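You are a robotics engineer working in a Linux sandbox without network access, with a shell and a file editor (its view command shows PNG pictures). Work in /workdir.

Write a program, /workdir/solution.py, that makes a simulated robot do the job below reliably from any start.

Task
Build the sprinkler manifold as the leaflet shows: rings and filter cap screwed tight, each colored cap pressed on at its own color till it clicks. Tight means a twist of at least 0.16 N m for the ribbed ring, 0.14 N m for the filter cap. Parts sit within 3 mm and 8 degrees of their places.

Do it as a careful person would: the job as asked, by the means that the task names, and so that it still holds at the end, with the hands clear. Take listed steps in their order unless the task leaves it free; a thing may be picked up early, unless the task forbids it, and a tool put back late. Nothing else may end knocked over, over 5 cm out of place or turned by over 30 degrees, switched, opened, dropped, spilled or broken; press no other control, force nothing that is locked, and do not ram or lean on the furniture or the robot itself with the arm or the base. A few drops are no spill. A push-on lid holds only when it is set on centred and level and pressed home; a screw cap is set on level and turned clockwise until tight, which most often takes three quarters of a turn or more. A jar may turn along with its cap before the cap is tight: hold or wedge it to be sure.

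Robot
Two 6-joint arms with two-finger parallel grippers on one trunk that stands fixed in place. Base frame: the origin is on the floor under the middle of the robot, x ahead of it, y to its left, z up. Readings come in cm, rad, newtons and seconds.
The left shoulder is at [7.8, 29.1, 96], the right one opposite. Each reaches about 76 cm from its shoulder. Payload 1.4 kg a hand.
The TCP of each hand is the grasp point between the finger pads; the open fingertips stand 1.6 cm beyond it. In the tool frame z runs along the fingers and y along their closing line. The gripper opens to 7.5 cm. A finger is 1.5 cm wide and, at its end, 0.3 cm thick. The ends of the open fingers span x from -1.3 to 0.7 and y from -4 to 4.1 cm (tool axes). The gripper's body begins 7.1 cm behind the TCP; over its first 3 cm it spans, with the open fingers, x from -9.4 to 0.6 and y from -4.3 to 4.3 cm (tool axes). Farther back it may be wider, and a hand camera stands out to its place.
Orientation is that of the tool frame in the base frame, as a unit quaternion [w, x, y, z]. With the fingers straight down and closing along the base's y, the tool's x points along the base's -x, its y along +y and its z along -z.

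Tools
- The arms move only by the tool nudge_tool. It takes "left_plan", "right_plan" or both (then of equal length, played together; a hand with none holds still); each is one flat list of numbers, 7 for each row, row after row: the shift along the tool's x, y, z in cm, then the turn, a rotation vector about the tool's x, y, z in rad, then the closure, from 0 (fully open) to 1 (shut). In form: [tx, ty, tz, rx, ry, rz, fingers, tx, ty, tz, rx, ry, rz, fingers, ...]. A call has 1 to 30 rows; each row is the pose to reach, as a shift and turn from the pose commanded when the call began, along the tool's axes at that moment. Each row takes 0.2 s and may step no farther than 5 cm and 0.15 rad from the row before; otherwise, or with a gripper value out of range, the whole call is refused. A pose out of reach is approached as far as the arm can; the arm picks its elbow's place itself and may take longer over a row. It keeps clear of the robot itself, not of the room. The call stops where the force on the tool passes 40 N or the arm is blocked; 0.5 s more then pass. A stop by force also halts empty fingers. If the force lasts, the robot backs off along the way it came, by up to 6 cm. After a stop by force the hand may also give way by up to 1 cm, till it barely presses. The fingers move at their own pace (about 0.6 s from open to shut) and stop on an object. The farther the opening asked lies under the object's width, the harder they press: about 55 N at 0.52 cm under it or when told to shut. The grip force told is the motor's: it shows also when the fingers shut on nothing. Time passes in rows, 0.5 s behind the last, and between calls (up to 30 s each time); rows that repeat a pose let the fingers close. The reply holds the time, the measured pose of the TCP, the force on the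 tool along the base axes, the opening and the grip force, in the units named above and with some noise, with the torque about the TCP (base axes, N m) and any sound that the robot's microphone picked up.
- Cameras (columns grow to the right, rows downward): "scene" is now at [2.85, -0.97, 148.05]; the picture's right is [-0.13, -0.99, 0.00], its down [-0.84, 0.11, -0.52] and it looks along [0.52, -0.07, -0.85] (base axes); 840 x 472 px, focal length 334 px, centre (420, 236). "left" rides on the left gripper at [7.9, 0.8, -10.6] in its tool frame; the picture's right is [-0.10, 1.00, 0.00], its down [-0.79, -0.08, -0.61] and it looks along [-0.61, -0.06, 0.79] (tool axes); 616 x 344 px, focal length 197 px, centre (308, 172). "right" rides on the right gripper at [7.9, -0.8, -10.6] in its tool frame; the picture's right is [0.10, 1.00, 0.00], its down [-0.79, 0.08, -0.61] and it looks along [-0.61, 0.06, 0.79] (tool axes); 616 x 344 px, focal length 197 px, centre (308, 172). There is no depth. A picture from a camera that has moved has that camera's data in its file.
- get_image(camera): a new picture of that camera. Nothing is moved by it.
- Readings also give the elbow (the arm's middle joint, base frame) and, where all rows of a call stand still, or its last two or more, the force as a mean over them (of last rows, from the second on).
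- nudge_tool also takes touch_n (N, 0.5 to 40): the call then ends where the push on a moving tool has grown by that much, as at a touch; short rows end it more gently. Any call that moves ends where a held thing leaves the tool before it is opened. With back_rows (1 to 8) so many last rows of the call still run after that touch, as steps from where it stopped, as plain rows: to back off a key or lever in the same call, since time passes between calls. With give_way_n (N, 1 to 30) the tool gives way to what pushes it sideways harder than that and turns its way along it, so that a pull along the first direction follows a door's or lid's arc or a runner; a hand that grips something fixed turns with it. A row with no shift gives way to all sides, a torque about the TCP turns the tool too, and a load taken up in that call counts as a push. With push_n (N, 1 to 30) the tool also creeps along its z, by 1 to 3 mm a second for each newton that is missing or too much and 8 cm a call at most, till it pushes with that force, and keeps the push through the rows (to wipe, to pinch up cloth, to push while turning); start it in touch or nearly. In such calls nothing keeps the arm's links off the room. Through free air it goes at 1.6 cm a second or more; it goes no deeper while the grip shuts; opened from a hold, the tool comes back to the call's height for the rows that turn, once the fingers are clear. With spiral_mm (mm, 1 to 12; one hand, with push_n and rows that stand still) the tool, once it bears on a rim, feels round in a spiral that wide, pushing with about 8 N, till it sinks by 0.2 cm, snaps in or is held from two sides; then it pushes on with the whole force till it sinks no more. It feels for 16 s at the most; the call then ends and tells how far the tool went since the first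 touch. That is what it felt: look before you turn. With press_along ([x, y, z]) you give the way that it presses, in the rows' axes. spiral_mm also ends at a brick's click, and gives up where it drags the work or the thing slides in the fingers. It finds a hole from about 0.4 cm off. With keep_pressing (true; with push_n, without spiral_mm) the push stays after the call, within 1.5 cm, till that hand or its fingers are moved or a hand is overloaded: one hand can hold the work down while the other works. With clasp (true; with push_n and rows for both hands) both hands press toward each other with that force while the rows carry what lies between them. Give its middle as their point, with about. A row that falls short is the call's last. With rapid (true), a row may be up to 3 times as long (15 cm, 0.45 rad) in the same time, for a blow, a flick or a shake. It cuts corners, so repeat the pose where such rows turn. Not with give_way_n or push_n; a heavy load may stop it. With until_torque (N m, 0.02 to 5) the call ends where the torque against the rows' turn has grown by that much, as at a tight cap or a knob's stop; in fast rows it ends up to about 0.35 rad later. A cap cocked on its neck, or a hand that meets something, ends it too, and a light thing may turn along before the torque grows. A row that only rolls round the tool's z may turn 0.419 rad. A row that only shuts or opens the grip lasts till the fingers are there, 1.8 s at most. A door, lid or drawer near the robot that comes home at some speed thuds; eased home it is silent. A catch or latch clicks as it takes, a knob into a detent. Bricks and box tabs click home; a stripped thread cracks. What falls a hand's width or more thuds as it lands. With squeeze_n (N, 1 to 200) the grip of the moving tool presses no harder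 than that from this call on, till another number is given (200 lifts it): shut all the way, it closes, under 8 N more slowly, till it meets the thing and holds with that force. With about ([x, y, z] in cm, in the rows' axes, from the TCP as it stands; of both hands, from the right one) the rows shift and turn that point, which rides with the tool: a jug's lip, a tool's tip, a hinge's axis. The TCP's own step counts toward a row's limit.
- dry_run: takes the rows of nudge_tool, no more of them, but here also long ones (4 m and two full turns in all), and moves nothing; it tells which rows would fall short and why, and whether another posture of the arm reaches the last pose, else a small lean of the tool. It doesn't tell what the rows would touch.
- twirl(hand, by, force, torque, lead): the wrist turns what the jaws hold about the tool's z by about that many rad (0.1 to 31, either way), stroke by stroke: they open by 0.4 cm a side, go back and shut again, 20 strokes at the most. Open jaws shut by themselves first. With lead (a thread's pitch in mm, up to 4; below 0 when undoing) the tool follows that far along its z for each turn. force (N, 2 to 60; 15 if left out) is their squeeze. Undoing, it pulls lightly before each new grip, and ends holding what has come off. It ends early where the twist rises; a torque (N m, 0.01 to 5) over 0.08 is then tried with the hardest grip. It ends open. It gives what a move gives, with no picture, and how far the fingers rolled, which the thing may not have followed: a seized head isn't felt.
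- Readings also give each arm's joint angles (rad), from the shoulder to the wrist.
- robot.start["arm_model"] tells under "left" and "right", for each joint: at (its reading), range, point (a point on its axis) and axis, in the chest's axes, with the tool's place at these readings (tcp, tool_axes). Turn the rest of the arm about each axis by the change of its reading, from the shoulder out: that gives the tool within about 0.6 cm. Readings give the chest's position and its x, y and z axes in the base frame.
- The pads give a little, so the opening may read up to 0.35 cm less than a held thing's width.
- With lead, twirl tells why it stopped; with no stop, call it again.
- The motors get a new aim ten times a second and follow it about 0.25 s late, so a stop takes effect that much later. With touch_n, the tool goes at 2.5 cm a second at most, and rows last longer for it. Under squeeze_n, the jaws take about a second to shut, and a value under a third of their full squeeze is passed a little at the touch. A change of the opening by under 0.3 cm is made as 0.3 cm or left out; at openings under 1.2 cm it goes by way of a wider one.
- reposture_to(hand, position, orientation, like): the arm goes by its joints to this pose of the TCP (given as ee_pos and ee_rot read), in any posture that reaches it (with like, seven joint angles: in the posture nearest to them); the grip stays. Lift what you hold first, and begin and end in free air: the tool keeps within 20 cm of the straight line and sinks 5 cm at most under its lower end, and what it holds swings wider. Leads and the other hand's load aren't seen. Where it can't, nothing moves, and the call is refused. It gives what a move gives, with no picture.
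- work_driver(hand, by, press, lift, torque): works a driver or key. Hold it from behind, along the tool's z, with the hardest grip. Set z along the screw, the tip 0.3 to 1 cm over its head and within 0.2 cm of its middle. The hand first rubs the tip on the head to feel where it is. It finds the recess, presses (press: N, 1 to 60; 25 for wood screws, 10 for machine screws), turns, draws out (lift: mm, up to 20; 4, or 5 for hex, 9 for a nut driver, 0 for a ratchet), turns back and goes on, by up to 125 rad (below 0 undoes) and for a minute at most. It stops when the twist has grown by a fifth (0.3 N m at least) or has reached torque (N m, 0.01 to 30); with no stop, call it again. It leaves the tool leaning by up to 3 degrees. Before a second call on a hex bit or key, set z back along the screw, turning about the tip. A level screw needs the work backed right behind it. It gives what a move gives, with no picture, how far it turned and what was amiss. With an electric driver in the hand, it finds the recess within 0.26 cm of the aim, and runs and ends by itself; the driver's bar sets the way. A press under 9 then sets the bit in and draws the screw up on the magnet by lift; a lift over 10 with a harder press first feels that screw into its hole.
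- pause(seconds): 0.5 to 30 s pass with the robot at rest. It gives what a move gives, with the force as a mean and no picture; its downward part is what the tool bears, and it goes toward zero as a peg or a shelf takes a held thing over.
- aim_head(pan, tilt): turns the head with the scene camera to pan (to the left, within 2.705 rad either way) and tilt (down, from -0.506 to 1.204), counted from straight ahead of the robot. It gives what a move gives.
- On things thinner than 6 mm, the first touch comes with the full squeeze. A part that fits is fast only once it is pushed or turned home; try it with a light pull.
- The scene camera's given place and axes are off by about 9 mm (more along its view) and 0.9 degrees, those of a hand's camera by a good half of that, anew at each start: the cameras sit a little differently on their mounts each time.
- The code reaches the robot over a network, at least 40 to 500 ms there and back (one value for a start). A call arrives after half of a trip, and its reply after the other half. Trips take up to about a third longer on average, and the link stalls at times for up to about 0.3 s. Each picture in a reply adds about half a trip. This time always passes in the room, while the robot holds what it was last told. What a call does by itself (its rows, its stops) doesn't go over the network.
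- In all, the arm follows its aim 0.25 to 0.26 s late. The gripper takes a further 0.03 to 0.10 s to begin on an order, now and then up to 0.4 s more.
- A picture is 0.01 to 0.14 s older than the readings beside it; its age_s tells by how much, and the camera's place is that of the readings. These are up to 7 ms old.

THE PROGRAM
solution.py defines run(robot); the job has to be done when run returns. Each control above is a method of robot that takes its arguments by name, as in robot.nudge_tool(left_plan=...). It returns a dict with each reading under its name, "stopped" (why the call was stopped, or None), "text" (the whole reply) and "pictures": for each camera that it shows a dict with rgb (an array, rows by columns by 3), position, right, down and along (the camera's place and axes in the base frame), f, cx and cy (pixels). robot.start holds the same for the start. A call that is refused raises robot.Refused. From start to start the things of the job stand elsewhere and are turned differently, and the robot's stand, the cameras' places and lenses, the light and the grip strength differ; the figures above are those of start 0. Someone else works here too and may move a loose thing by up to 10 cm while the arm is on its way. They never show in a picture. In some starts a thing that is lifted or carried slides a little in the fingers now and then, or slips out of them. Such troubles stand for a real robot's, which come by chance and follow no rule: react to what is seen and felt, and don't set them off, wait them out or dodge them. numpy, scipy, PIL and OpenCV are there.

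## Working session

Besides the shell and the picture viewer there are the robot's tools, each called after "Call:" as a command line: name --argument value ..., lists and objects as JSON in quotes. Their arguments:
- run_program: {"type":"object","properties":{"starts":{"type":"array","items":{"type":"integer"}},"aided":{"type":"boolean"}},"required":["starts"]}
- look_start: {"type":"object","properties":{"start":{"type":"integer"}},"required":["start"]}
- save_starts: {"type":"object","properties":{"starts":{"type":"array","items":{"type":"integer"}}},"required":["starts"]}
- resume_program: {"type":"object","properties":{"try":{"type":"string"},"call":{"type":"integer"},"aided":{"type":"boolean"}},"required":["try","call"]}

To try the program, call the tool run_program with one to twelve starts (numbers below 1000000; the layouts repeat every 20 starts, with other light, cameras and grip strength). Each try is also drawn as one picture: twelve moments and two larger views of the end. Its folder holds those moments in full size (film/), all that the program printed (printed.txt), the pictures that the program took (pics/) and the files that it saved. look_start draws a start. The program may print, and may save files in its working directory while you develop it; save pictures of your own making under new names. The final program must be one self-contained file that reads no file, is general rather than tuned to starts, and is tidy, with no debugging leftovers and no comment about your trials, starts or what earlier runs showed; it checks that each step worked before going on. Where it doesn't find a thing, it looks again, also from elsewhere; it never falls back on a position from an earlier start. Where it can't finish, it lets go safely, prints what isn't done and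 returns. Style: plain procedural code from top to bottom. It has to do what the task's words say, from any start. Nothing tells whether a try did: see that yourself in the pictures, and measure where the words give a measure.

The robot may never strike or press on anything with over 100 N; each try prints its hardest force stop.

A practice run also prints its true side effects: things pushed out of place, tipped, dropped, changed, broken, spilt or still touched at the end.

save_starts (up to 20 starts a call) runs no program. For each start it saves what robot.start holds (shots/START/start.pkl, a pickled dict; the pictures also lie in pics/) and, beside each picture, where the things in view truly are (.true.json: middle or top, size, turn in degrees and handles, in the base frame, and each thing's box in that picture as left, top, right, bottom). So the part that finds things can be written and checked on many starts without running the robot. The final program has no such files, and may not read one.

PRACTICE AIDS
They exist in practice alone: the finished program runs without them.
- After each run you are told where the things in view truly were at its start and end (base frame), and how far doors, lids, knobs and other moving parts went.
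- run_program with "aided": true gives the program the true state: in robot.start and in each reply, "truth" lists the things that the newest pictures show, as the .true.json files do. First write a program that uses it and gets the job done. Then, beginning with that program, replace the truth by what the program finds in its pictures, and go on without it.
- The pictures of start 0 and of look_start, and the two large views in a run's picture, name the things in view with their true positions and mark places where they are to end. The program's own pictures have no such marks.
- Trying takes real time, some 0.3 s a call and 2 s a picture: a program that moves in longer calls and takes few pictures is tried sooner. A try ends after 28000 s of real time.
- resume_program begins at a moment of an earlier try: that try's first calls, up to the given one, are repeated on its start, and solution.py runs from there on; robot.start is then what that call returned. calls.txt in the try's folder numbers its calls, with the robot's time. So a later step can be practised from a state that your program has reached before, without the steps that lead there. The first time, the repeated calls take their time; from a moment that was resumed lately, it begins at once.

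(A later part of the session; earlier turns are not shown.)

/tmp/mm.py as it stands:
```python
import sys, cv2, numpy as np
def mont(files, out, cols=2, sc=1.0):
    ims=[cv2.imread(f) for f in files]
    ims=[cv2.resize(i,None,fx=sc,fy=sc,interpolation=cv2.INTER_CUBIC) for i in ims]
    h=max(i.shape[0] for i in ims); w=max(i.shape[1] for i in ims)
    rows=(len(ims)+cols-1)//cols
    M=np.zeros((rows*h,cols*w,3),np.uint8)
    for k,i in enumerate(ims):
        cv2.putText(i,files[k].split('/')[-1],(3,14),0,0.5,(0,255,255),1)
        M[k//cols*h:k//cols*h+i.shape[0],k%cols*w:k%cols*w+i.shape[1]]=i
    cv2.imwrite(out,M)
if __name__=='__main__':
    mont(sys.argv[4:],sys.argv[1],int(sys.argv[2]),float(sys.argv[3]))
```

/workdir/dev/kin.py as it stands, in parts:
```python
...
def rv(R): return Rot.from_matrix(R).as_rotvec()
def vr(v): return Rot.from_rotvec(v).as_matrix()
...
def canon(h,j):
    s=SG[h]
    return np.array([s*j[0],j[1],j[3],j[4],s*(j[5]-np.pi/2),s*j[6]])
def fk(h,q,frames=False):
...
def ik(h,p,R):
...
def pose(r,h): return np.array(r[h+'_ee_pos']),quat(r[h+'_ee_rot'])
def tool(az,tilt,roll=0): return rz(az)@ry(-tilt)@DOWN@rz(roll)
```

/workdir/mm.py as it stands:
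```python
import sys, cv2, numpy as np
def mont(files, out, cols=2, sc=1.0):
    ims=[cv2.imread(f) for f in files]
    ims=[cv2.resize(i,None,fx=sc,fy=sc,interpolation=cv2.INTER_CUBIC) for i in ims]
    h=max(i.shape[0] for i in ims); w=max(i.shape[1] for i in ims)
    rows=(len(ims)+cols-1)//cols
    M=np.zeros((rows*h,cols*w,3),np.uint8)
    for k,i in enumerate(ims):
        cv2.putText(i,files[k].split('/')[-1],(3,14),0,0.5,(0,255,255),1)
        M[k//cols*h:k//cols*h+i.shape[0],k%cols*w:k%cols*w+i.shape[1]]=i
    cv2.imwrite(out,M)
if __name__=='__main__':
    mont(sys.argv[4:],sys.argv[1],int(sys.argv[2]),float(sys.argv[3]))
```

```bash
cd /workdir; cat > dev/ex.py <<'E'
from kin import *
np.set_printoptions(precision=3,suppress=True,linewidth=200)
class Ex:
    def __init__(s,robot):
        s.r=robot; s.log=[('start',None,robot.start)]; s.last=robot.start
        s.cmd={h:pose(robot.start,h) for h in('left','right')}; s.g={'left':0.,'right':0.}; s.t0=time.time()
    def rec(s,k,rep,extra=None):
        s.log.append((k,dict(cmd=dict(s.cmd),extra=extra,wall=time.time()-s.t0),rep))
        if 't' in rep: s.last=rep
        return rep
    def path(s,h,poses,g=None,hold=2,tag='move',**k):
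        if g is not None: s.g[h]=g
        poses=list(poses)+[poses[-1]]*hold
        while poses:
            ch,poses=poses[:30],poses[30:]
            p0,R0=s.cmd[h]; rows=[]
            for p,R in ch: rows+=list(R0.T@(p-p0))+list(rv(R0.T@R))+[s.g[h]]
            rep=s.r.nudge_tool(**{h+'_plan':[float(x) for x in rows]},**k)
            s.cmd[h]=ch[-1]; s.rec(tag,rep,h)
            if rep['stopped'] or 'reach' in rep['text']: print('!!',rep['stopped'],[l for l in rep['text'].split('\n') if 'reach' in l]); break
        return rep
    def go(s,h,p,R,step=3,**k):
        p0,R0=s.cmd[h]; p=np.array(p,float); r=rv(R0.T@R)
        n=int(max(1,np.ceil(np.linalg.norm(p-p0)/step),np.ceil(np.linalg.norm(r)/0.12)))
        return s.path(h,[(p0+(p-p0)*i/n,R0@vr(r*i/n)) for i in range(1,n+1)],**k)
    def goq(s,h,q,**k):
        q0=ik(h,*s.cmd[h]); n=int(max(1,np.ceil(np.abs(q-q0).max()/0.06)))
        return s.path(h,[fk(h,q0+(q-q0)*i/n) for i in range(1,n+1)],**k)
    def repost(s,h,p,R):
        x,y,z,w=Rot.from_matrix(R).as_quat()
        rep=s.r.reposture_to(hand=h,position=[float(a) for a in p],orientation=[float(w),float(x),float(y),float(z)])
        s.cmd[h]=(np.array(p,float),R); return s.rec('repost',rep,h)
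    def pic(s,c):
        rep=s.r.get_image(camera=c); rep['state']={k:v for k,v in s.last.items() if k not in('pictures','truth')}
        return s.rec('pic',rep,c)
    def save(s): pickle.dump(s.log,open('log.pkl','wb')); print('wall',time.time()-s.t0)
E
cat > solution.py <<'E'
import sys; sys.path.insert(0,'/workdir/dev')
from ex import *
def run(robot):
    e=Ex(robot); h='right'
    p=np.array([44,-26,92.]); R=tool(0.1,0.35)
    r=e.repost(h,p,R); print(r['text']); print(pose(r,h)[0]-p)
    q0=ik(h,p,R)
    for j in range(6):
        st=0.005 if j<3 else 0.012
        for k in list(range(1,8))+list(range(6,-8,-1))+list(range(-6,1)):
            q=q0.copy(); q[j]+=st*k
            e.goq(h,q,tag='j%d'%j,hold=1)
    e.save()
E
```

```text
(no output)
```

Call:
run_program --starts '[0,1,2]'

```text
start 0: the program ran to its end; ended at 186 s after 169 calls; force stops 0; side effects: none; picture: runs/003_start0/film.png
truly, at the start (base frame, cm): valve diaphragm middle [48.3, 21.3, 74.8], turned 151.0 degrees; valve spring middle [35.2, 12.6, 74.8], turned 22.0 degrees; valve bonnet middle [35.8, -0.4, 75.3], turned 65.0 degrees; solenoid coil middle [34.4, -10.7, 75.5], turned 156.0 degrees; valve diaphragm middle [49.3, 14.0, 74.8], turned -108.0 degrees; valve spring middle [66.4, -21.6, 74.8], turned 136.0 degrees; valve bonnet middle [77.0, 25.1, 75.3], turned -143.0 degrees; solenoid coil middle [40.4, -51.7, 75.5], turned 127.0 degrees; valve diaphragm middle [58.6, 28.9, 74.8], turned -154.0 degrees; valve spring middle [38.8, -25.1, 74.8], turned -170.0 degrees; valve bonnet middle [77.0, 13.8, 75.3], turned 40.0 degrees; solenoid coil middle [57.9, -39.8, 75.5], turned -153.0 degrees; filter screen middle [64.8, 15.5, 76.8], turned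 4.0 degrees; ribbed ring middle [42.7, -42.1, 74.7], turned 164.0 degrees; red zone cap middle [34.3, -25.2, 74.7], turned -141.0 degrees; ribbed ring middle [57.5, -51.6, 74.7], turned -29.0 degrees
truly, at the end (base frame, cm): valve diaphragm middle [48.3, 21.3, 74.8], turned 151.0 degrees; valve spring middle [35.2, 12.6, 74.8], turned 22.0 degrees; valve bonnet middle [35.8, -0.4, 75.3], turned 65.0 degrees; solenoid coil middle [34.4, -10.7, 75.5], turned 156.0 degrees; valve diaphragm middle [49.3, 14.0, 74.8], turned -108.0 degrees; valve spring middle [66.4, -21.6, 74.8], turned 136.0 degrees; valve bonnet middle [77.0, 25.1, 75.3], turned -143.0 degrees; solenoid coil middle [40.4, -51.7, 75.5], turned 127.0 degrees; valve diaphragm middle [58.6, 28.9, 74.8], turned -154.0 degrees; valve spring middle [38.8, -25.1, 74.8], turned -170.0 degrees; valve bonnet middle [77.0, 13.8, 75.3], turned 40.0 degrees; solenoid coil middle [57.9, -39.8, 75.5], turned -153.0 degrees; filter screen middle [64.8, 15.5, 76.8], turned 4.0 degrees; ribbed ring middle [42.7, -42.1, 74.7], turned 164.0 degrees; red zone cap middle [34.3, -25.2, 74.7], turned -141.0 degrees; ribbed ring middle [57.5, -51.6, 74.7], turned -29.0 degrees
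t: 1.2
left_ee_pos: [29.23, 16.25, 99.42]
left_ee_rot: [0.0, 0.001, 1.0, 0.003]
left_ft_force: [0.8, -0.2, -1.3]
left_moment: [0.01, -0.02, -0.01]
left_opening: 7.5
left_finger_force: 0.1
left_joint angles: [0.464, 0.143, 0.0, 1.616, 1.386, 1.578, 0.463]
left_elbow: [11.1, 27.4, 122.1]
right_ee_pos: [44.02, -26.0, 92.06]
right_ee_rot: [0.174, -0.047, 0.984, 0.009]
right_ft_force: [0.7, 0.2, 1.4]
right_moment: [-0.02, 0.04, 0.05]
right_opening: 7.5
right_finger_force: 0.1
right_joint angles: [0.103, 0.284, 0.0, 1.733, 0.773, 1.571, 0.007]
right_elbow: [15.39, -29.02, 121.31]
chest position: [0.01, 0.01, 96.0]
chest axes: [[1.0, 0.0001, 0.0], [-0.0001, 1.0, 0.0], [0.0, 0.0, 1.0]]
head pan, tilt: [-0.129, 1.019]
[0.02 0.   0.06]
wall 102.28631663322449

start 1: the program ran to its end; ended at 216 s after 169 calls; force stops 0; side effects: none; picture: runs/003_start1/film.png
truly, at the start (base frame, cm): valve diaphragm middle [63.1, 9.0, 74.8], turned 147.0 degrees; valve spring middle [37.8, 7.9, 74.8], turned -148.0 degrees; valve bonnet middle [45.5, 23.2, 75.3], turned -24.0 degrees; solenoid coil middle [34.9, -43.4, 75.5], turned -77.0 degrees; valve diaphragm middle [39.5, -21.8, 74.8], turned -54.0 degrees; valve spring middle [57.3, 6.5, 74.8], turned 19.0 degrees; valve bonnet middle [36.1, -9.3, 75.3], turned -140.0 degrees; solenoid coil middle [61.1, -58.7, 75.5], turned -134.0 degrees; valve diaphragm middle [53.8, 29.3, 74.8], turned -167.0 degrees; valve spring middle [66.5, -9.4, 74.8], turned -119.0 degrees; valve bonnet middle [48.7, 11.7, 75.3], turned -26.0 degrees; solenoid coil middle [44.5, -50.6, 75.5], turned -133.0 degrees; filter screen middle [52.9, 4.2, 76.8], turned -10.0 degrees; ribbed ring middle [46.4, -42.2, 74.7],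 turned 47.0 degrees; red zone cap middle [37.5, -37.8, 74.7], turned 7.0 degrees; ribbed ring middle [54.4, -51.2, 74.7], turned 109.0 degrees
truly, at the end (base frame, cm): valve diaphragm middle [63.1, 9.0, 74.8], turned 147.0 degrees; valve spring middle [37.8, 7.9, 74.8], turned -148.0 degrees; valve bonnet middle [45.5, 23.2, 75.3], turned -24.0 degrees; solenoid coil middle [34.9, -43.4, 75.5], turned -77.0 degrees; valve diaphragm middle [39.5, -21.8, 74.8], turned -54.0 degrees; valve spring middle [57.3, 6.5, 74.8], turned 19.0 degrees; valve bonnet middle [36.1, -9.3, 75.3], turned -140.0 degrees; solenoid coil middle [61.1, -58.7, 75.5], turned -134.0 degrees; valve diaphragm middle [53.8, 29.3, 74.8], turned -167.0 degrees; valve spring middle [66.5, -9.4, 74.8], turned -119.0 degrees; valve bonnet middle [48.7, 11.7, 75.3], turned -26.0 degrees; solenoid coil middle [44.5, -50.6, 75.5], turned -133.0 degrees; filter screen middle [52.9, 4.2, 76.8], turned -10.0 degrees; ribbed ring middle [46.4, -42.2, 74.7], turned 47.0 degrees; red zone cap middle [37.5, -37.8, 74.7], turned 7.0 degrees; ribbed ring middle [54.4, -51.2, 74.7], turned 109.0 degrees
t: 1.2
left_ee_pos: [27.52, 44.1, 99.17]
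left_ee_rot: [0.001, -0.001, 1.0, 0.004]
left_ft_force: [-0.6, -0.3, -0.3]
left_moment: [0.0, 0.0, 0.0]
left_opening: 7.51
left_finger_force: 0.0
left_joint angles: [-0.494, 0.082, 0.0, 1.693, 1.36, 1.578, -0.492]
left_elbow: [9.72, 32.01, 122.31]
right_ee_pos: [43.99, -25.95, 92.14]
right_ee_rot: [0.176, -0.05, 0.983, 0.01]
right_ft_force: [0.3, 1.0, 1.7]
right_moment: [0.06, 0.02, -0.03]
right_opening: 7.51
right_finger_force: 0.1
right_joint angles: [0.106, 0.281, 0.0, 1.737, 0.77, 1.571, 0.005]
right_elbow: [15.31, -29.02, 121.39]
chest position: [0.01, -0.0, 96.0]
chest axes: [[1.0, 0.0, 0.0], [0.0, 1.0, 0.0], [0.0, 0.0, 1.0]]
head pan, tilt: [-0.407, 0.956]
[-0.01  0.05  0.14]
wall 113.60262489318848

start 2: the program ran to its end; ended at 199 s after 169 calls; force stops 0; side effects: none; picture: runs/003_start2/film.png
truly, at the start (base frame, cm): valve diaphragm middle [40.6, -3.2, 74.8], turned -132.0 degrees; valve spring middle [49.5, 14.4, 74.8], turned 177.0 degrees; valve bonnet middle [47.3, 41.6, 75.3], turned -176.0 degrees; solenoid coil middle [49.9, -45.6, 75.5], turned 178.0 degrees; valve diaphragm middle [69.1, 22.4, 74.8], turned -139.0 degrees; valve spring middle [48.3, 20.7, 74.8], turned -114.0 degrees; valve bonnet middle [56.6, 35.8, 75.3], turned -112.0 degrees; solenoid coil middle [58.2, -45.0, 75.5], turned -78.0 degrees; valve diaphragm middle [57.3, 15.6, 74.8], turned -119.0 degrees; valve spring middle [73.3, -24.6, 74.8], turned 145.0 degrees; valve bonnet middle [44.9, 30.2, 75.3], turned 15.0 degrees; solenoid coil middle [75.2, -47.1, 75.5], turned -22.0 degrees; filter screen middle [69.0, 15.1, 76.8], turned 3.0 degrees; ribbed ring middle [43.1, -37.9, 74.7], turned -109.0 degrees; red zone cap middle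 [43.9, -26.5, 74.7], turned -12.0 degrees; ribbed ring middle [57.3, -36.9, 74.7], turned -91.0 degrees
truly, at the end (base frame, cm): valve diaphragm middle [40.6, -3.2, 74.8], turned -132.0 degrees; valve spring middle [49.5, 14.4, 74.8], turned 177.0 degrees; valve bonnet middle [47.3, 41.6, 75.3], turned -176.0 degrees; solenoid coil middle [49.9, -45.6, 75.5], turned 178.0 degrees; valve diaphragm middle [69.1, 22.4, 74.8], turned -139.0 degrees; valve spring middle [48.3, 20.7, 74.8], turned -114.0 degrees; valve bonnet middle [56.6, 35.8, 75.3], turned -112.0 degrees; solenoid coil middle [58.2, -45.0, 75.5], turned -78.0 degrees; valve diaphragm middle [57.3, 15.6, 74.8], turned -119.0 degrees; valve spring middle [73.3, -24.6, 74.8], turned 145.0 degrees; valve bonnet middle [44.9, 30.2, 75.3], turned 15.0 degrees; solenoid coil middle [75.2, -47.1, 75.5], turned -22.0 degrees; filter screen middle [69.0, 15.1, 76.8], turned 3.0 degrees; ribbed ring middle [43.1, -37.9, 74.7], turned -109.0 degrees; red zone cap middle [43.9, -26.5, 74.7], turned -12.0 degrees; ribbed ring middle [57.3, -36.9, 74.7], turned -91.0 degrees
t: 1.3
left_ee_pos: [25.02, 47.27, 99.04]
left_ee_rot: [-0.002, 0.0, 1.0, 0.002]
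left_ft_force: [-0.3, -0.2, -0.1]
left_moment: [-0.01, 0.0, 0.0]
left_opening: 7.5
left_finger_force: 0.1
left_joint angles: [-0.632, 0.073, 0.0, 1.709, 1.36, 1.576, -0.632]
left_elbow: [9.21, 32.29, 122.33]
right_ee_pos: [44.05, -26.04, 92.1]
right_ee_rot: [0.172, -0.049, 0.984, 0.009]
right_ft_force: [2.3, -0.1, 0.2]
right_moment: [0.0, 0.03, 0.07]
right_opening: 7.5
right_finger_force: 0.2
right_joint angles: [0.103, 0.288, 0.0, 1.728, 0.778, 1.571, 0.003]
right_elbow: [15.49, -28.99, 121.29]
chest position: [0.0, 0.01, 96.0]
chest axes: [[1.0, 0.0001, 0.0], [-0.0001, 1.0, 0.0], [0.0, 0.0, 1.0]]
head pan, tilt: [-0.016, 0.977]
[ 0.05 -0.04  0.1 ]
wall 105.73577046394348
```

```bash
cd /workdir; ls -la --time-style=full-iso runs/003_start*/{log.pkl,solution.py}; cat > dev/plot.py <<'E'
import numpy as np, cv2
def plots(panels, out, cols=3, W=520, H=330):
    rows=(len(panels)+cols-1)//cols
    M=np.full((rows*H,cols*W,3),255,np.uint8)
    C=[(200,0,0),(0,0,220),(0,150,0),(200,0,200),(0,160,200),(90,90,90)]
    for k,(title,series) in enumerate(panels):
        ox,oy=k%cols*W,k//cols*H
        X=np.concatenate([np.asarray(s[0],float) for s in series]); Y=np.concatenate([np.asarray(s[1],float) for s in series])
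        x0,x1,y0,y1=np.nanmin(X),np.nanmax(X)+1e-9,np.nanmin(Y),np.nanmax(Y)+1e-9
        f=lambda x,y:(int(ox+55+(x-x0)/(x1-x0)*(W-70)),int(oy+H-25-(y-y0)/(y1-y0)*(H-50)))
        for t in np.linspace(0,1,5):
            x=x0+t*(x1-x0); y=y0+t*(y1-y0)
            cv2.line(M,f(x,y0),f(x,y1),(225,225,225)); cv2.line(M,f(x0,y),f(x1,y),(225,225,225))
            cv2.putText(M,'%.3g'%x,(f(x,y0)[0]-18,oy+H-8),0,0.38,(0,0,0)); cv2.putText(M,'%.3g'%y,(ox+2,f(x0,y)[1]+4),0,0.38,(0,0,0))
        cv2.putText(M,title,(ox+60,oy+15),0,0.5,(0,0,0))
        for i,s in enumerate(series):
            P=[f(x,y) for x,y in zip(s[0],s[1]) if np.isfinite(x+y)]
            if len(s)<3:
                for a,b in zip(P,P[1:]): cv2.line(M,a,b,C[i%6],1,cv2.LINE_AA)
            for a in P: cv2.circle(M,a,2,C[i%6],-1)
    cv2.imwrite(out,M)
E
cat > /tmp/t.py <<'E'
import sys; sys.path.insert(0,'/workdir/dev')
from ex import *; from plot import *
h='right'; P=[[] for _ in range(12)]
for s in range(3):
    L=pickle.load(open(f'/workdir/runs/003_start{s}/log.pkl','rb'))
    for j in range(6):
        X=[];Y=[];T=[]
        for k,m,r in L:
            if k!='j%d'%j: continue
            qc=ik(h,*m['cmd'][h]); q=ik(h,*pose(r,h))
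            J=jac(h,q); J[:3]/=100
            tau=J.T@np.r_[r[h+'_ft_force'],r[h+'_moment']]
            X.append(qc[j]);Y.append(q[j]);T.append(tau[j])
        X=np.array(X);Y=np.array(Y)
        P[j].append((X-X.mean(),Y-X.mean())); P[6+j].append((X-Y,T,'.'))
        print(s,j,'kp',np.polyfit(X-Y,T,1))
plots([(str(i),p) for i,p in enumerate(P)],'/tmp/a.png',cols=3,H=280)
E
python3 /tmp/t.py
```

```text
-rw-r--r-- 1 agent agent 2816554 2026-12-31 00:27:08.352004529 +0000 runs/003_start0/log.pkl
-rw-r--r-- 1 agent agent     456 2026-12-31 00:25:25.464068132 +0000 runs/003_start0/solution.py
-rw-r--r-- 1 agent agent 2817435 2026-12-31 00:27:19.680028916 +0000 runs/003_start1/log.pkl
-rw-r--r-- 1 agent agent     456 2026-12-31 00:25:25.519006082 +0000 runs/003_start1/solution.py
-rw-r--r-- 1 agent agent 2816784 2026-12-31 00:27:12.416004701 +0000 runs/003_start2/log.pkl
-rw-r--r-- 1 agent agent     456 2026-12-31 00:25:26.103818930 +0000 runs/003_start2/solution.py
0 0 kp [-19.873   0.025]
0 1 kp [-36.001   0.03 ]
0 2 kp [18.698 -0.198]
0 3 kp [ 5.426 -0.129]
0 4 kp [-3.528  0.017]
0 5 kp [ 2.359 -0.009]
1 0 kp [-31.473   0.044]
1 1 kp [-45.676   0.049]
1 2 kp [-8.628  0.137]
1 3 kp [-24.708  -0.047]
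1 4 kp [-4.291  0.008]
1 5 kp [-4.4    0.011]
2 0 kp [-55.882   0.072]
2 1 kp [-18.585   0.023]
2 2 kp [32.105 -0.036]
2 3 kp [8.894 0.184]
2 4 kp [-0.442  0.011]
2 5 kp [-5.581 -0.001]
```

View /tmp/a.png

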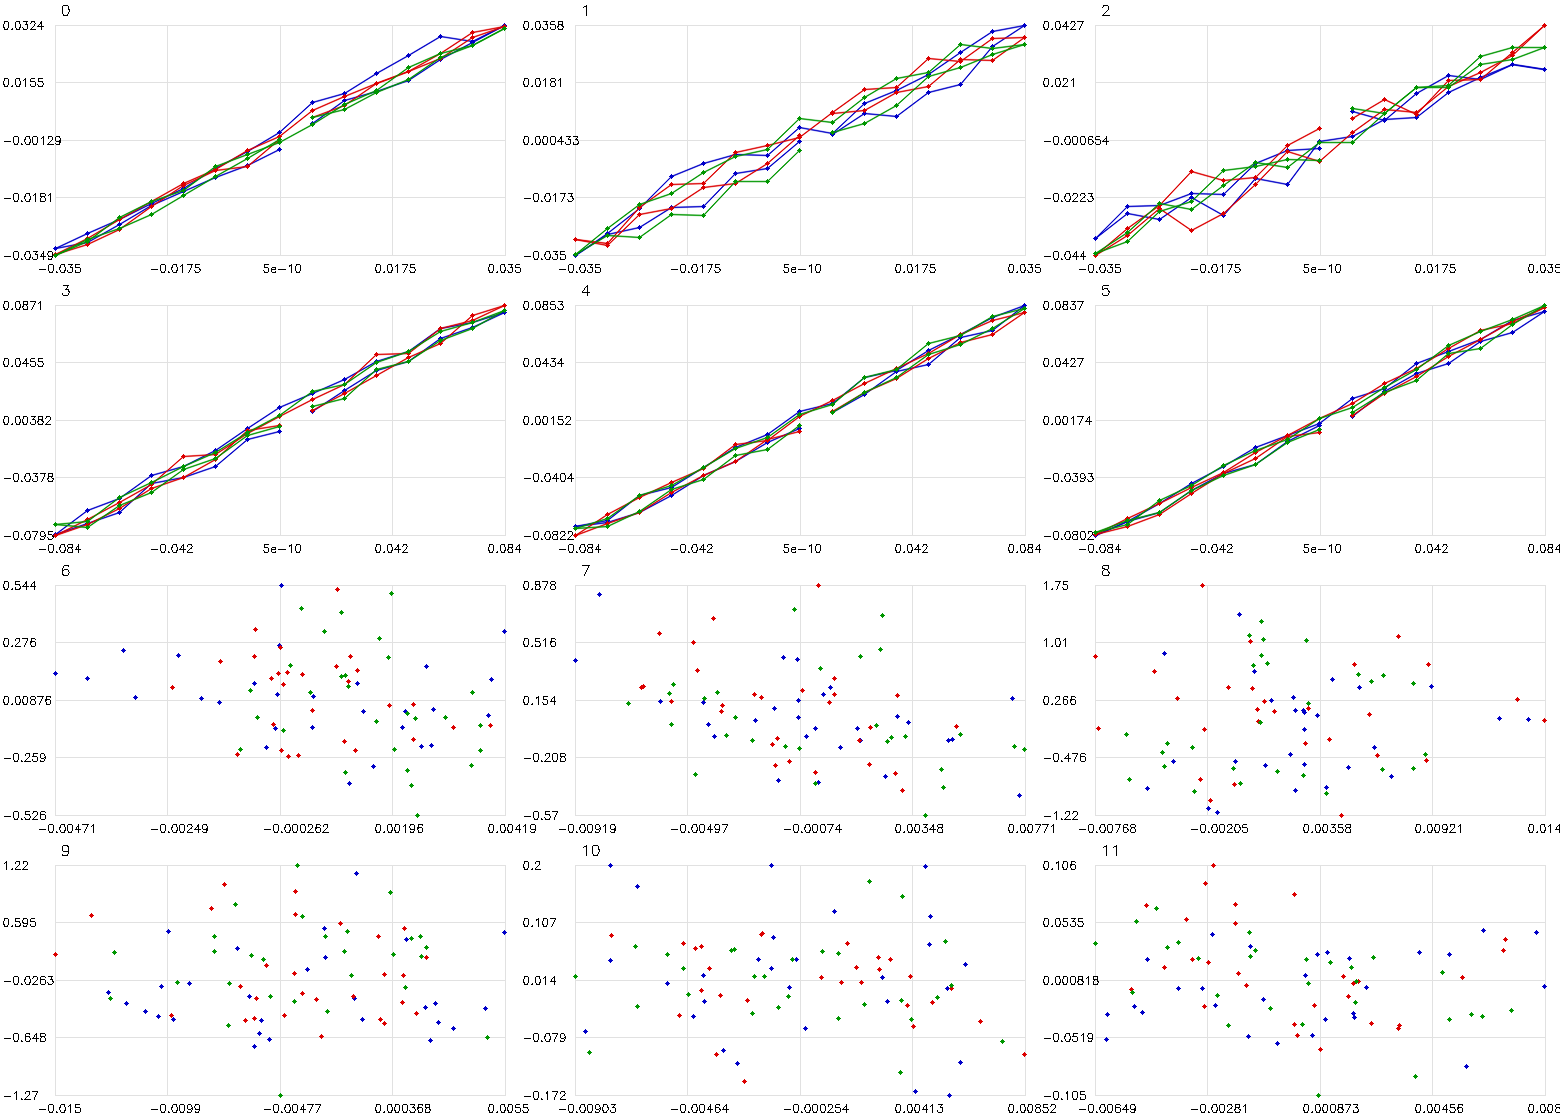

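```bash
cd /workdir; cat > /tmp/t.py <<'E'
import sys; sys.path.insert(0,'/workdir/dev')
from ex import *; from plot import *
h='right'
L=pickle.load(open(f'/workdir/runs/003_start0/log.pkl','rb'))
for k,m,r in L[30:50]:
    p,R=pose(r,h); print(k,p-m['cmd'][h][0], rv(R@m['cmd'][h][1].T), canon(h,r['right_joint angles'])-ik(h,*m['cmd'][h]),r['right_ft_force'],r['t'])
E
python3 /tmp/t.py
cat > solution.py <<'E'
import sys; sys.path.insert(0,'/workdir/dev')
from ex import *
def run(robot):
    e=Ex(robot); h='right'
    e.go('left',[22,48,100],DOWN)
    p=np.array([48,-22,88.]); R=tool(0.15,0.35)
    e.go(h,p,R)
    for a in range(3):
        for k in list(range(1,7))+list(range(5,-7,-1))+list(range(-5,1)):
            e.go(h,p+np.eye(3)[a]*0.05*k,R,tag='c%d'%a,hold=0)
    for k in range(5): e.rec('pause',robot.pause(seconds=1.0))
    rng=np.random.default_rng(0)
    for k in range(12):
        pp=p+rng.uniform(-3,3,3)*[1,1,0.5]
        e.go(h,pp,R,tag='r0',hold=0)
        for i in range(3): e.go(h,pp,R,tag='r%d'%(i+1),hold=0)
    e.save()
E
```

```text
j1 [-0.04  -0.158 -0.019] [ 0.001 -0.001 -0.002] [-0.004 -0.005  0.007 -0.005 -0.002 -0.002] [-2.0, 0.1, 0.1] 33.3
j1 [ 0.052 -0.116  0.132] [ 0.002 -0.002 -0.002] [-0.004 -0.003 -0.002  0.002 -0.002 -0.002] [-1.6, -0.4, 0.4] 34.4
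j1 [-0.106 -0.113  0.043] [ 0.002 -0.003 -0.002] [-0.004 -0.008  0.01  -0.005 -0.002 -0.002] [1.2, -0.1, -0.4] 35.5
j1 [-0.043 -0.111  0.123] [ 0.002 -0.002 -0.002] [-0.004 -0.006  0.002  0.    -0.002 -0.002] [-0.4, -0.3, 0.3] 36.6
j1 [-0.009 -0.098  0.084] [ 0.003 -0.007 -0.002] [-0.004 -0.007  0.005 -0.005 -0.002 -0.002] [-0.1, -0.4, 1.4] 37.7
j1 [ 0.046 -0.046  0.074] [ 0.002 -0.002 -0.   ] [-0.002 -0.002 -0.    -0.001 -0.002 -0.002] [-0.7, -0.5, 0.6] 38.8
j1 [ 0.071 -0.103  0.065] [ 0.003 -0.001 -0.   ] [-0.004  0.    -0.005  0.002 -0.002 -0.002] [-2.7, -0.1, -0.8] 39.9
j1 [ 0.016 -0.066 -0.016] [ 0.002  0.004 -0.   ] [-0.002  0.003 -0.005  0.006 -0.002 -0.002] [4.0, 0.4, -0.3] 40.9
j1 [-0.069 -0.058 -0.076] [-0.     0.005 -0.001] [-0.002  0.001 -0.     0.004 -0.002 -0.002] [1.7, 0.1, -0.2] 42.0
j1 [-0.153 -0.081 -0.117] [-0.001  0.006 -0.001] [-0.002 -0.001  0.003  0.    -0.002 -0.002] [2.3, 0.2, 0.0] 43.1
j1 [-0.066 -0.063 -0.097] [-0.001  0.003 -0.001] [-0.002  0.001  0.003  0.    -0.002 -0.002] [0.2, 0.2, -0.1] 44.2
j1 [-0.018 -0.106 -0.108] [-0.001  0.002 -0.001] [-0.002  0.001  0.003 -0.001 -0.002 -0.002] [2.0, 0.0, -0.5] 45.3
j1 [-0.06  -0.048 -0.109] [ 0.001 -0.001 -0.   ] [-0.002 -0.003  0.009 -0.007 -0.002 -0.002] [5.0, -0.1, 0.4] 46.4
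j1 [ 0.05 -0.07 -0.12] [ 0.001  0.002 -0.   ] [-0.002  0.002 -0.    -0.003 -0.002 -0.002] [-1.0, 0.1, 0.0] 47.5
j1 [ 0.001 -0.022 -0.251] [ 0.    -0.001 -0.   ] [-0.002  0.002  0.007 -0.01  -0.002 -0.002] [1.8, -1.0, -0.6] 48.6
j1 [ 0.042  0.056 -0.132] [-0.     0.004  0.002] [ 0.001  0.005 -0.004  0.     0.     0.   ] [-0.1, -0.5, -0.4] 49.7
j1 [ 0.084  0.054 -0.154] [-0.001  0.004  0.002] [ 0.001  0.007 -0.004  0.     0.    -0.002] [0.3, -0.1, -2.2] 50.8
j1 [ 0.088  0.042 -0.145] [-0.001  0.005  0.002] [ 0.001  0.008 -0.007  0.004  0.    -0.002] [0.9, -0.1, -1.1] 51.9
j1 [ 0.042 -0.029 -0.096] [-0.001  0.003 -0.   ] [-0.     0.004 -0.004  0.    -0.002 -0.002] [1.0, 0.1, -0.5] 53.0
j1 [ 0.007 -0.001 -0.018] [-0.001  0.001  0.002] [-0.     0.001 -0.002  0.002  0.    -0.002] [2.2, -0.2, 0.8] 54.1
```

Call:
run_program --starts '[0]'

```text
start 0: the program ran to its end; ended at 124 s after 127 calls; force stops 0; side effects: none; picture: runs/004_start0/film.png
truly, at the start (base frame, cm): valve diaphragm middle [48.3, 21.3, 74.8], turned 151.0 degrees; valve spring middle [35.2, 12.6, 74.8], turned 22.0 degrees; valve bonnet middle [35.8, -0.4, 75.3], turned 65.0 degrees; solenoid coil middle [34.4, -10.7, 75.5], turned 156.0 degrees; valve diaphragm middle [49.3, 14.0, 74.8], turned -108.0 degrees; valve spring middle [66.4, -21.6, 74.8], turned 136.0 degrees; valve bonnet middle [77.0, 25.1, 75.3], turned -143.0 degrees; solenoid coil middle [40.4, -51.7, 75.5], turned 127.0 degrees; valve diaphragm middle [58.6, 28.9, 74.8], turned -154.0 degrees; valve spring middle [38.8, -25.1, 74.8], turned -170.0 degrees; valve bonnet middle [77.0, 13.8, 75.3], turned 40.0 degrees; solenoid coil middle [57.9, -39.8, 75.5], turned -153.0 degrees; filter screen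 middle [64.8, 15.5, 76.8], turned 4.0 degrees; ribbed ring middle [42.7, -42.1, 74.7], turned 164.0 degrees; red zone cap middle [34.3, -25.2, 74.7], turned -141.0 degrees; ribbed ring middle [57.5, -51.6, 74.7], turned -29.0 degrees
truly, at the end (base frame, cm): valve diaphragm middle [48.3, 21.3, 74.8], turned 151.0 degrees; valve spring middle [35.2, 12.6, 74.8], turned 22.0 degrees; valve bonnet middle [35.8, -0.4, 75.3], turned 65.0 degrees; solenoid coil middle [34.4, -10.7, 75.5], turned 156.0 degrees; valve diaphragm middle [49.3, 14.0, 74.8], turned -108.0 degrees; valve spring middle [66.4, -21.6, 74.8], turned 136.0 degrees; valve bonnet middle [77.0, 25.1, 75.3], turned -143.0 degrees; solenoid coil middle [40.4, -51.7, 75.5], turned 127.0 degrees; valve diaphragm middle [58.6, 28.9, 74.8], turned -154.0 degrees; valve spring middle [38.8, -25.1, 74.8], turned -170.0 degrees; valve bonnet middle [77.0, 13.8, 75.3], turned 40.0 degrees; solenoid coil middle [57.9, -39.8, 75.5], turned -153.0 degrees; filter screen middle [64.8, 15.5, 76.8], turned 4.0 degrees; ribbed ring middle [42.7, -42.1, 74.7], turned 164.0 degrees; red zone cap middle [34.3, -25.2, 74.7], turned -141.0 degrees; ribbed ring middle [57.5, -51.6, 74.7], turned -29.0 degrees
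wall 59.42300581932068
```

```bash
cd /workdir; cat > /tmp/t.py <<'E'
import sys; sys.path.insert(0,'/workdir/dev')
from ex import *; from plot import *
h='right'
L=pickle.load(open(f'/workdir/runs/004_start0/log.pkl','rb'))
P=[]
for a in range(3):
    C=np.array([m['cmd'][h][0] for k,m,r in L if k=='c%d'%a]); M=np.array([pose(r,h)[0] for k,m,r in L if k=='c%d'%a])
    c0=C.mean(0)
    P.append((str(a),[(C[:,a]-c0[a],M[:,b]-c0[b]) for b in range(3)]))
plots(P,'/tmp/a.png')
for k,m,r in [l for l in L if l[0][0] in 'rp'][:33]:
    p,R=pose(r,h); print(k,p-m['cmd'][h][0], rv(R@m['cmd'][h][1].T),r['right_ft_force'],r['t'])
E
python3 /tmp/t.py
```

```text
pause [ 0.05  0.06 -0.06] [ 0.003 -0.     0.003] [-3.5, -0.7, -0.2] 72.7
pause [ 0.06  0.06 -0.05] [ 0.003 -0.     0.003] [-1.4, -0.9, -0.1] 74.3
pause [ 0.06  0.06 -0.05] [ 0.004 -0.002  0.003] [-1.1, 0.6, -0.4] 76.0
pause [ 0.06  0.06 -0.05] [ 0.002 -0.003  0.003] [-0.8, -0.5, -0.3] 77.7
pause [ 0.07  0.06 -0.05] [ 0.002 -0.003  0.003] [-0.6, 0.0, -0.7] 79.4
r0 [-0.092  0.081  0.007] [ 0.    -0.001 -0.002] [-0.8, 0.3, 1.3] 80.3
r1 [-0.092  0.071  0.007] [ 0.001 -0.001 -0.004] [0.0, 0.0, 0.9] 81.2
r2 [-0.092  0.071  0.007] [ 0.001 -0.001 -0.004] [-0.5, 0.1, 0.7] 82.1
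r3 [-0.092  0.071 -0.003] [ 0.001 -0.001 -0.004] [-0.3, -0.1, 0.6] 83.0
r0 [ 0.021  0.01  -0.148] [0.003 0.001 0.003] [2.1, 0.0, -0.4] 84.1
r1 [ 0.021  0.02  -0.158] [0.003 0.001 0.003] [1.7, 0.0, -0.8] 85.0
r2 [ 0.021  0.02  -0.158] [0.003 0.001 0.003] [1.9, 1.0, -0.1] 85.9
r3 [ 0.011  0.02  -0.158] [0.003 0.001 0.003] [2.1, 0.4, 0.3] 86.8
r0 [-0.03   0.103 -0.001] [ 0.001 -0.005 -0.004] [-3.2, -0.6, -0.1] 87.9
r1 [-0.02   0.103  0.009] [ 0.001 -0.005 -0.004] [-2.7, 0.1, -0.1] 88.8
r2 [-0.02   0.103  0.009] [ 0.001 -0.005 -0.004] [-2.8, 0.1, -0.6] 89.7
r3 [-0.01   0.103  0.009] [ 0.001 -0.005 -0.004] [-2.2, -0.5, -0.4] 90.5
r0 [0.05  0.025 0.082] [ 0.001 -0.005 -0.004] [-4.1, -0.2, 0.6] 91.5
r1 [0.05  0.025 0.092] [ 0.001 -0.005 -0.004] [-1.7, -1.0, -0.8] 92.3
r2 [0.05  0.025 0.092] [ 0.001 -0.005 -0.004] [-3.8, -0.6, -0.1] 93.2
r3 [0.05  0.025 0.092] [ 0.001 -0.005 -0.004] [-3.3, 0.5, 0.2] 94.1
r0 [0.036 0.058 0.171] [ 0.     0.001 -0.004] [1.6, -0.2, -1.4] 95.2
r1 [0.036 0.048 0.161] [-0.002  0.001 -0.004] [1.7, 0.1, 0.3] 96.1
r2 [0.036 0.048 0.161] [-0.002  0.001 -0.004] [1.6, 0.0, -1.0] 97.0
r3 [0.036 0.048 0.161] [-0.002  0.001 -0.004] [1.6, -0.4, 0.4] 97.9
r0 [-0.014  0.201 -0.024] [0.003 0.005 0.003] [4.0, 1.7, 0.7] 99.2
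r1 [-0.014  0.221 -0.024] [0.003 0.005 0.003] [0.2, -0.2, -0.7] 100.1
r2 [-0.004  0.221 -0.014] [0.003 0.005 0.003] [-0.3, 0.6, -0.7] 101.0
r3 [-0.004  0.231 -0.014] [0.003 0.003 0.003] [0.1, -0.1, 0.0] 101.9
r0 [-0.028  0.074  0.015] [ 0.001 -0.001 -0.004] [2.4, 0.8, 0.4] 103.0
r1 [-0.038  0.084 -0.035] [-0.002  0.001 -0.004] [-1.8, -0.6, -0.1] 103.9
r2 [-0.038  0.084 -0.035] [-0.002  0.001 -0.004] [-1.4, 0.1, 0.1] 104.8
r3 [-0.038  0.094 -0.035] [-0.002  0.001 -0.004] [-1.0, -0.2, 0.3] 105.7
```

View /tmp/a.png

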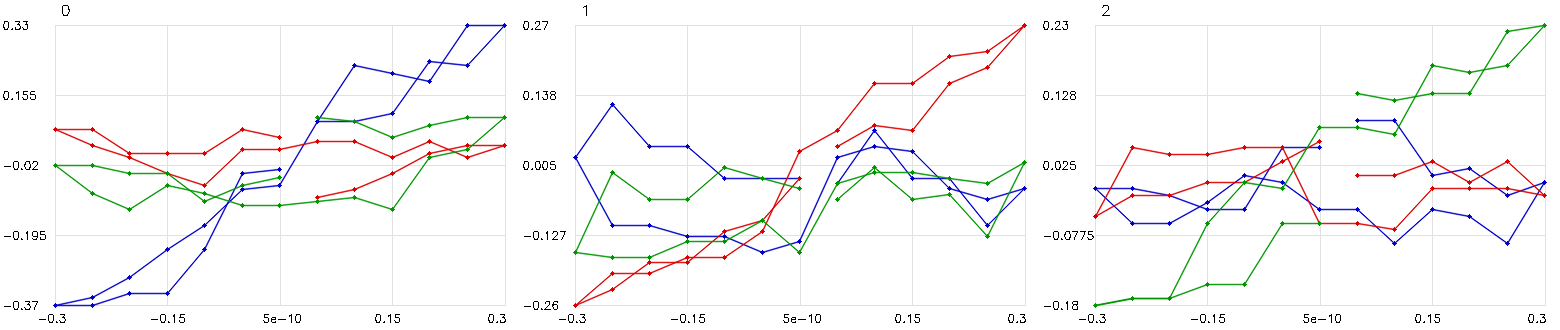

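```bash
cd /workdir; cat > solution.py <<'E'
import sys; sys.path.insert(0,'/workdir/dev')
from ex import *
def at(h,p,tilt,yaw=0,roll=0):
    az=np.arctan2(p[1]-BASE[h][1],p[0]-6)
    return np.array(p,float),tool(az+np.radians(yaw),np.radians(tilt),np.radians(roll))
def run(robot):
    e=Ex(robot); h='right'
    e.go('left',[22,48,100],DOWN)
    e.go('right',[22,-48,100],DOWN)
    e.pic('scene')
    for p,t,y,r in [([46,-30,95],20,0,0),([50,-28,88],15,0,0),([52,-20,88],20,0,0),([54,-11,88],25,0,0),([55,-2,88],30,0,0),([58,-6,89],35,0,0),([59,-18,89],30,0,0),([60,-28,89],30,0,0),
                    ([52,-25,89],20,35,0),([52,-15,89],25,-35,0),([50,-20,89],15,0,70),([50,-20,89],15,0,-70),([42,-15,90],30,0,0),([40,-15,84],35,0,0),([36,-20,92],20,0,0),([45,-15,100],30,0,0),([45,-33,86],25,40,0),([46,-20,87],0,0,0)]:
        P=at(h,p,t,y,r)
        if ik(h,*P) is None or ik(h,*P)[3]>1.45: print('skip',p); continue
        if p[2]<87 or e.cmd[h][0][2]<87: e.go(h,e.cmd[h][0]*[1,1,0]+[0,0,90],e.cmd[h][1],hold=0); e.go(h,P[0]*[1,1,0]+[0,0,90],P[1],hold=0)
        e.go(h,*P); e.pic(h)
    e.go('right',[22,-48,100],DOWN)
    h='left'
    for p,t,y,r in [([45,10,95],25,0,0),([53,0,88],30,0,0),([53,-8,89],40,0,0),([50,5,88],25,-30,0),([46,0,90],30,20,0),([40,-5,92],30,0,0),([50,10,89],15,0,60)]:
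        P=at(h,p,t,y,r)
        if ik(h,*P) is None or ik(h,*P)[3]>1.45: print('skip',p); continue
        e.go(h,*P); e.pic(h)
    # the hands look at each other
    e.go('left',[35,25,100],DOWN)
    e.go('left',[36,12,108],tool(-1.3,0.9))
    for roll in (0,1.3,-1.3):
        e.go('right',[34,-12,98],tool(0,0.0,roll)); e.pic('left'); e.pic('scene')
    e.go('right',[34,-12,98],tool(0,0.0,0),g=1.0); e.pic('right')
    e.go('right',[34,-12,98],tool(0,0.0,0),g=0.5); e.pic('right')
    e.save()
E
```

```text
(no output)
```

Call:
run_program --starts '[0]' --aided true

```text
start 0: the program ran to its end; ended at 111 s after 77 calls; force stops 0; side effects: none; picture: runs/005_start0/film.png
truly, at the start (base frame, cm): valve diaphragm middle [48.3, 21.3, 74.8], turned 151.0 degrees; valve spring middle [35.2, 12.6, 74.8], turned 22.0 degrees; valve bonnet middle [35.8, -0.4, 75.3], turned 65.0 degrees; solenoid coil middle [34.4, -10.7, 75.5], turned 156.0 degrees; valve diaphragm middle [49.3, 14.0, 74.8], turned -108.0 degrees; valve spring middle [66.4, -21.6, 74.8], turned 136.0 degrees; valve bonnet middle [77.0, 25.1, 75.3], turned -143.0 degrees; solenoid coil middle [40.4, -51.7, 75.5], turned 127.0 degrees; valve diaphragm middle [58.6, 28.9, 74.8], turned -154.0 degrees; valve spring middle [38.8, -25.1, 74.8], turned -170.0 degrees; valve bonnet middle [77.0, 13.8, 75.3], turned 40.0 degrees; solenoid coil middle [57.9, -39.8, 75.5], turned -153.0 degrees; filter screen middle [64.8, 15.5, 76.8], turned 4.0 degrees; ribbed ring middle [42.7, -42.1, 74.7], turned 164.0 degrees; red zone cap middle [34.3, -25.2, 74.7], turned -141.0 degrees; ribbed ring middle [57.5, -51.6, 74.7], turned -29.0 degrees
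truly, at the end (base frame, cm): valve diaphragm middle [48.3, 21.3, 74.8], turned 151.0 degrees; valve spring middle [35.2, 12.6, 74.8], turned 22.0 degrees; valve bonnet middle [35.8, -0.4, 75.3], turned 65.0 degrees; solenoid coil middle [34.4, -10.7, 75.5], turned 156.0 degrees; valve diaphragm middle [49.3, 14.0, 74.8], turned -108.0 degrees; valve spring middle [66.4, -21.6, 74.8], turned 136.0 degrees; valve bonnet middle [77.0, 25.1, 75.3], turned -143.0 degrees; solenoid coil middle [40.4, -51.7, 75.5], turned 127.0 degrees; valve diaphragm middle [58.6, 28.9, 74.8], turned -154.0 degrees; valve spring middle [38.8, -25.1, 74.8], turned -170.0 degrees; valve bonnet middle [77.0, 13.8, 75.3], turned 40.0 degrees; solenoid coil middle [57.9, -39.8, 75.5], turned -153.0 degrees; filter screen middle [64.8, 15.5, 76.8], turned 4.0 degrees; ribbed ring middle [42.7, -42.1, 74.7], turned 164.0 degrees; red zone cap middle [34.3, -25.2, 74.7], turned -141.0 degrees; ribbed ring middle [57.5, -51.6, 74.7], turned -29.0 degrees
wall 66.63656735420227
```

```bash
cd /workdir/runs/005_start0/pics; ls *.png | tr '\n' ' '; python3 /tmp/mm.py /tmp/a.png 3 1 $(ls *_right.png | sed -n 2,13p);  python3 /tmp/mm.py /tmp/b.png 3 1 $(ls *_right.png | sed -n 14,30p) $(ls *_left.png | sed -n 2,30p)
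```

```text
000_left.png 000_right.png 000_scene.png 003_scene.png 005_right.png 008_right.png 010_right.png 012_right.png 015_right.png 017_right.png 019_right.png 022_right.png 024_right.png 027_right.png 029_right.png 032_right.png 034_right.png 039_right.png 044_right.png 046_right.png 051_right.png 056_right.png 060_left.png 062_left.png 064_left.png 067_left.png 069_left.png 072_left.png 074_left.png 080_left.png 081_scene.png 083_left.png 084_scene.png 087_left.png 088_scene.png 090_right.png 092_right.png 
```

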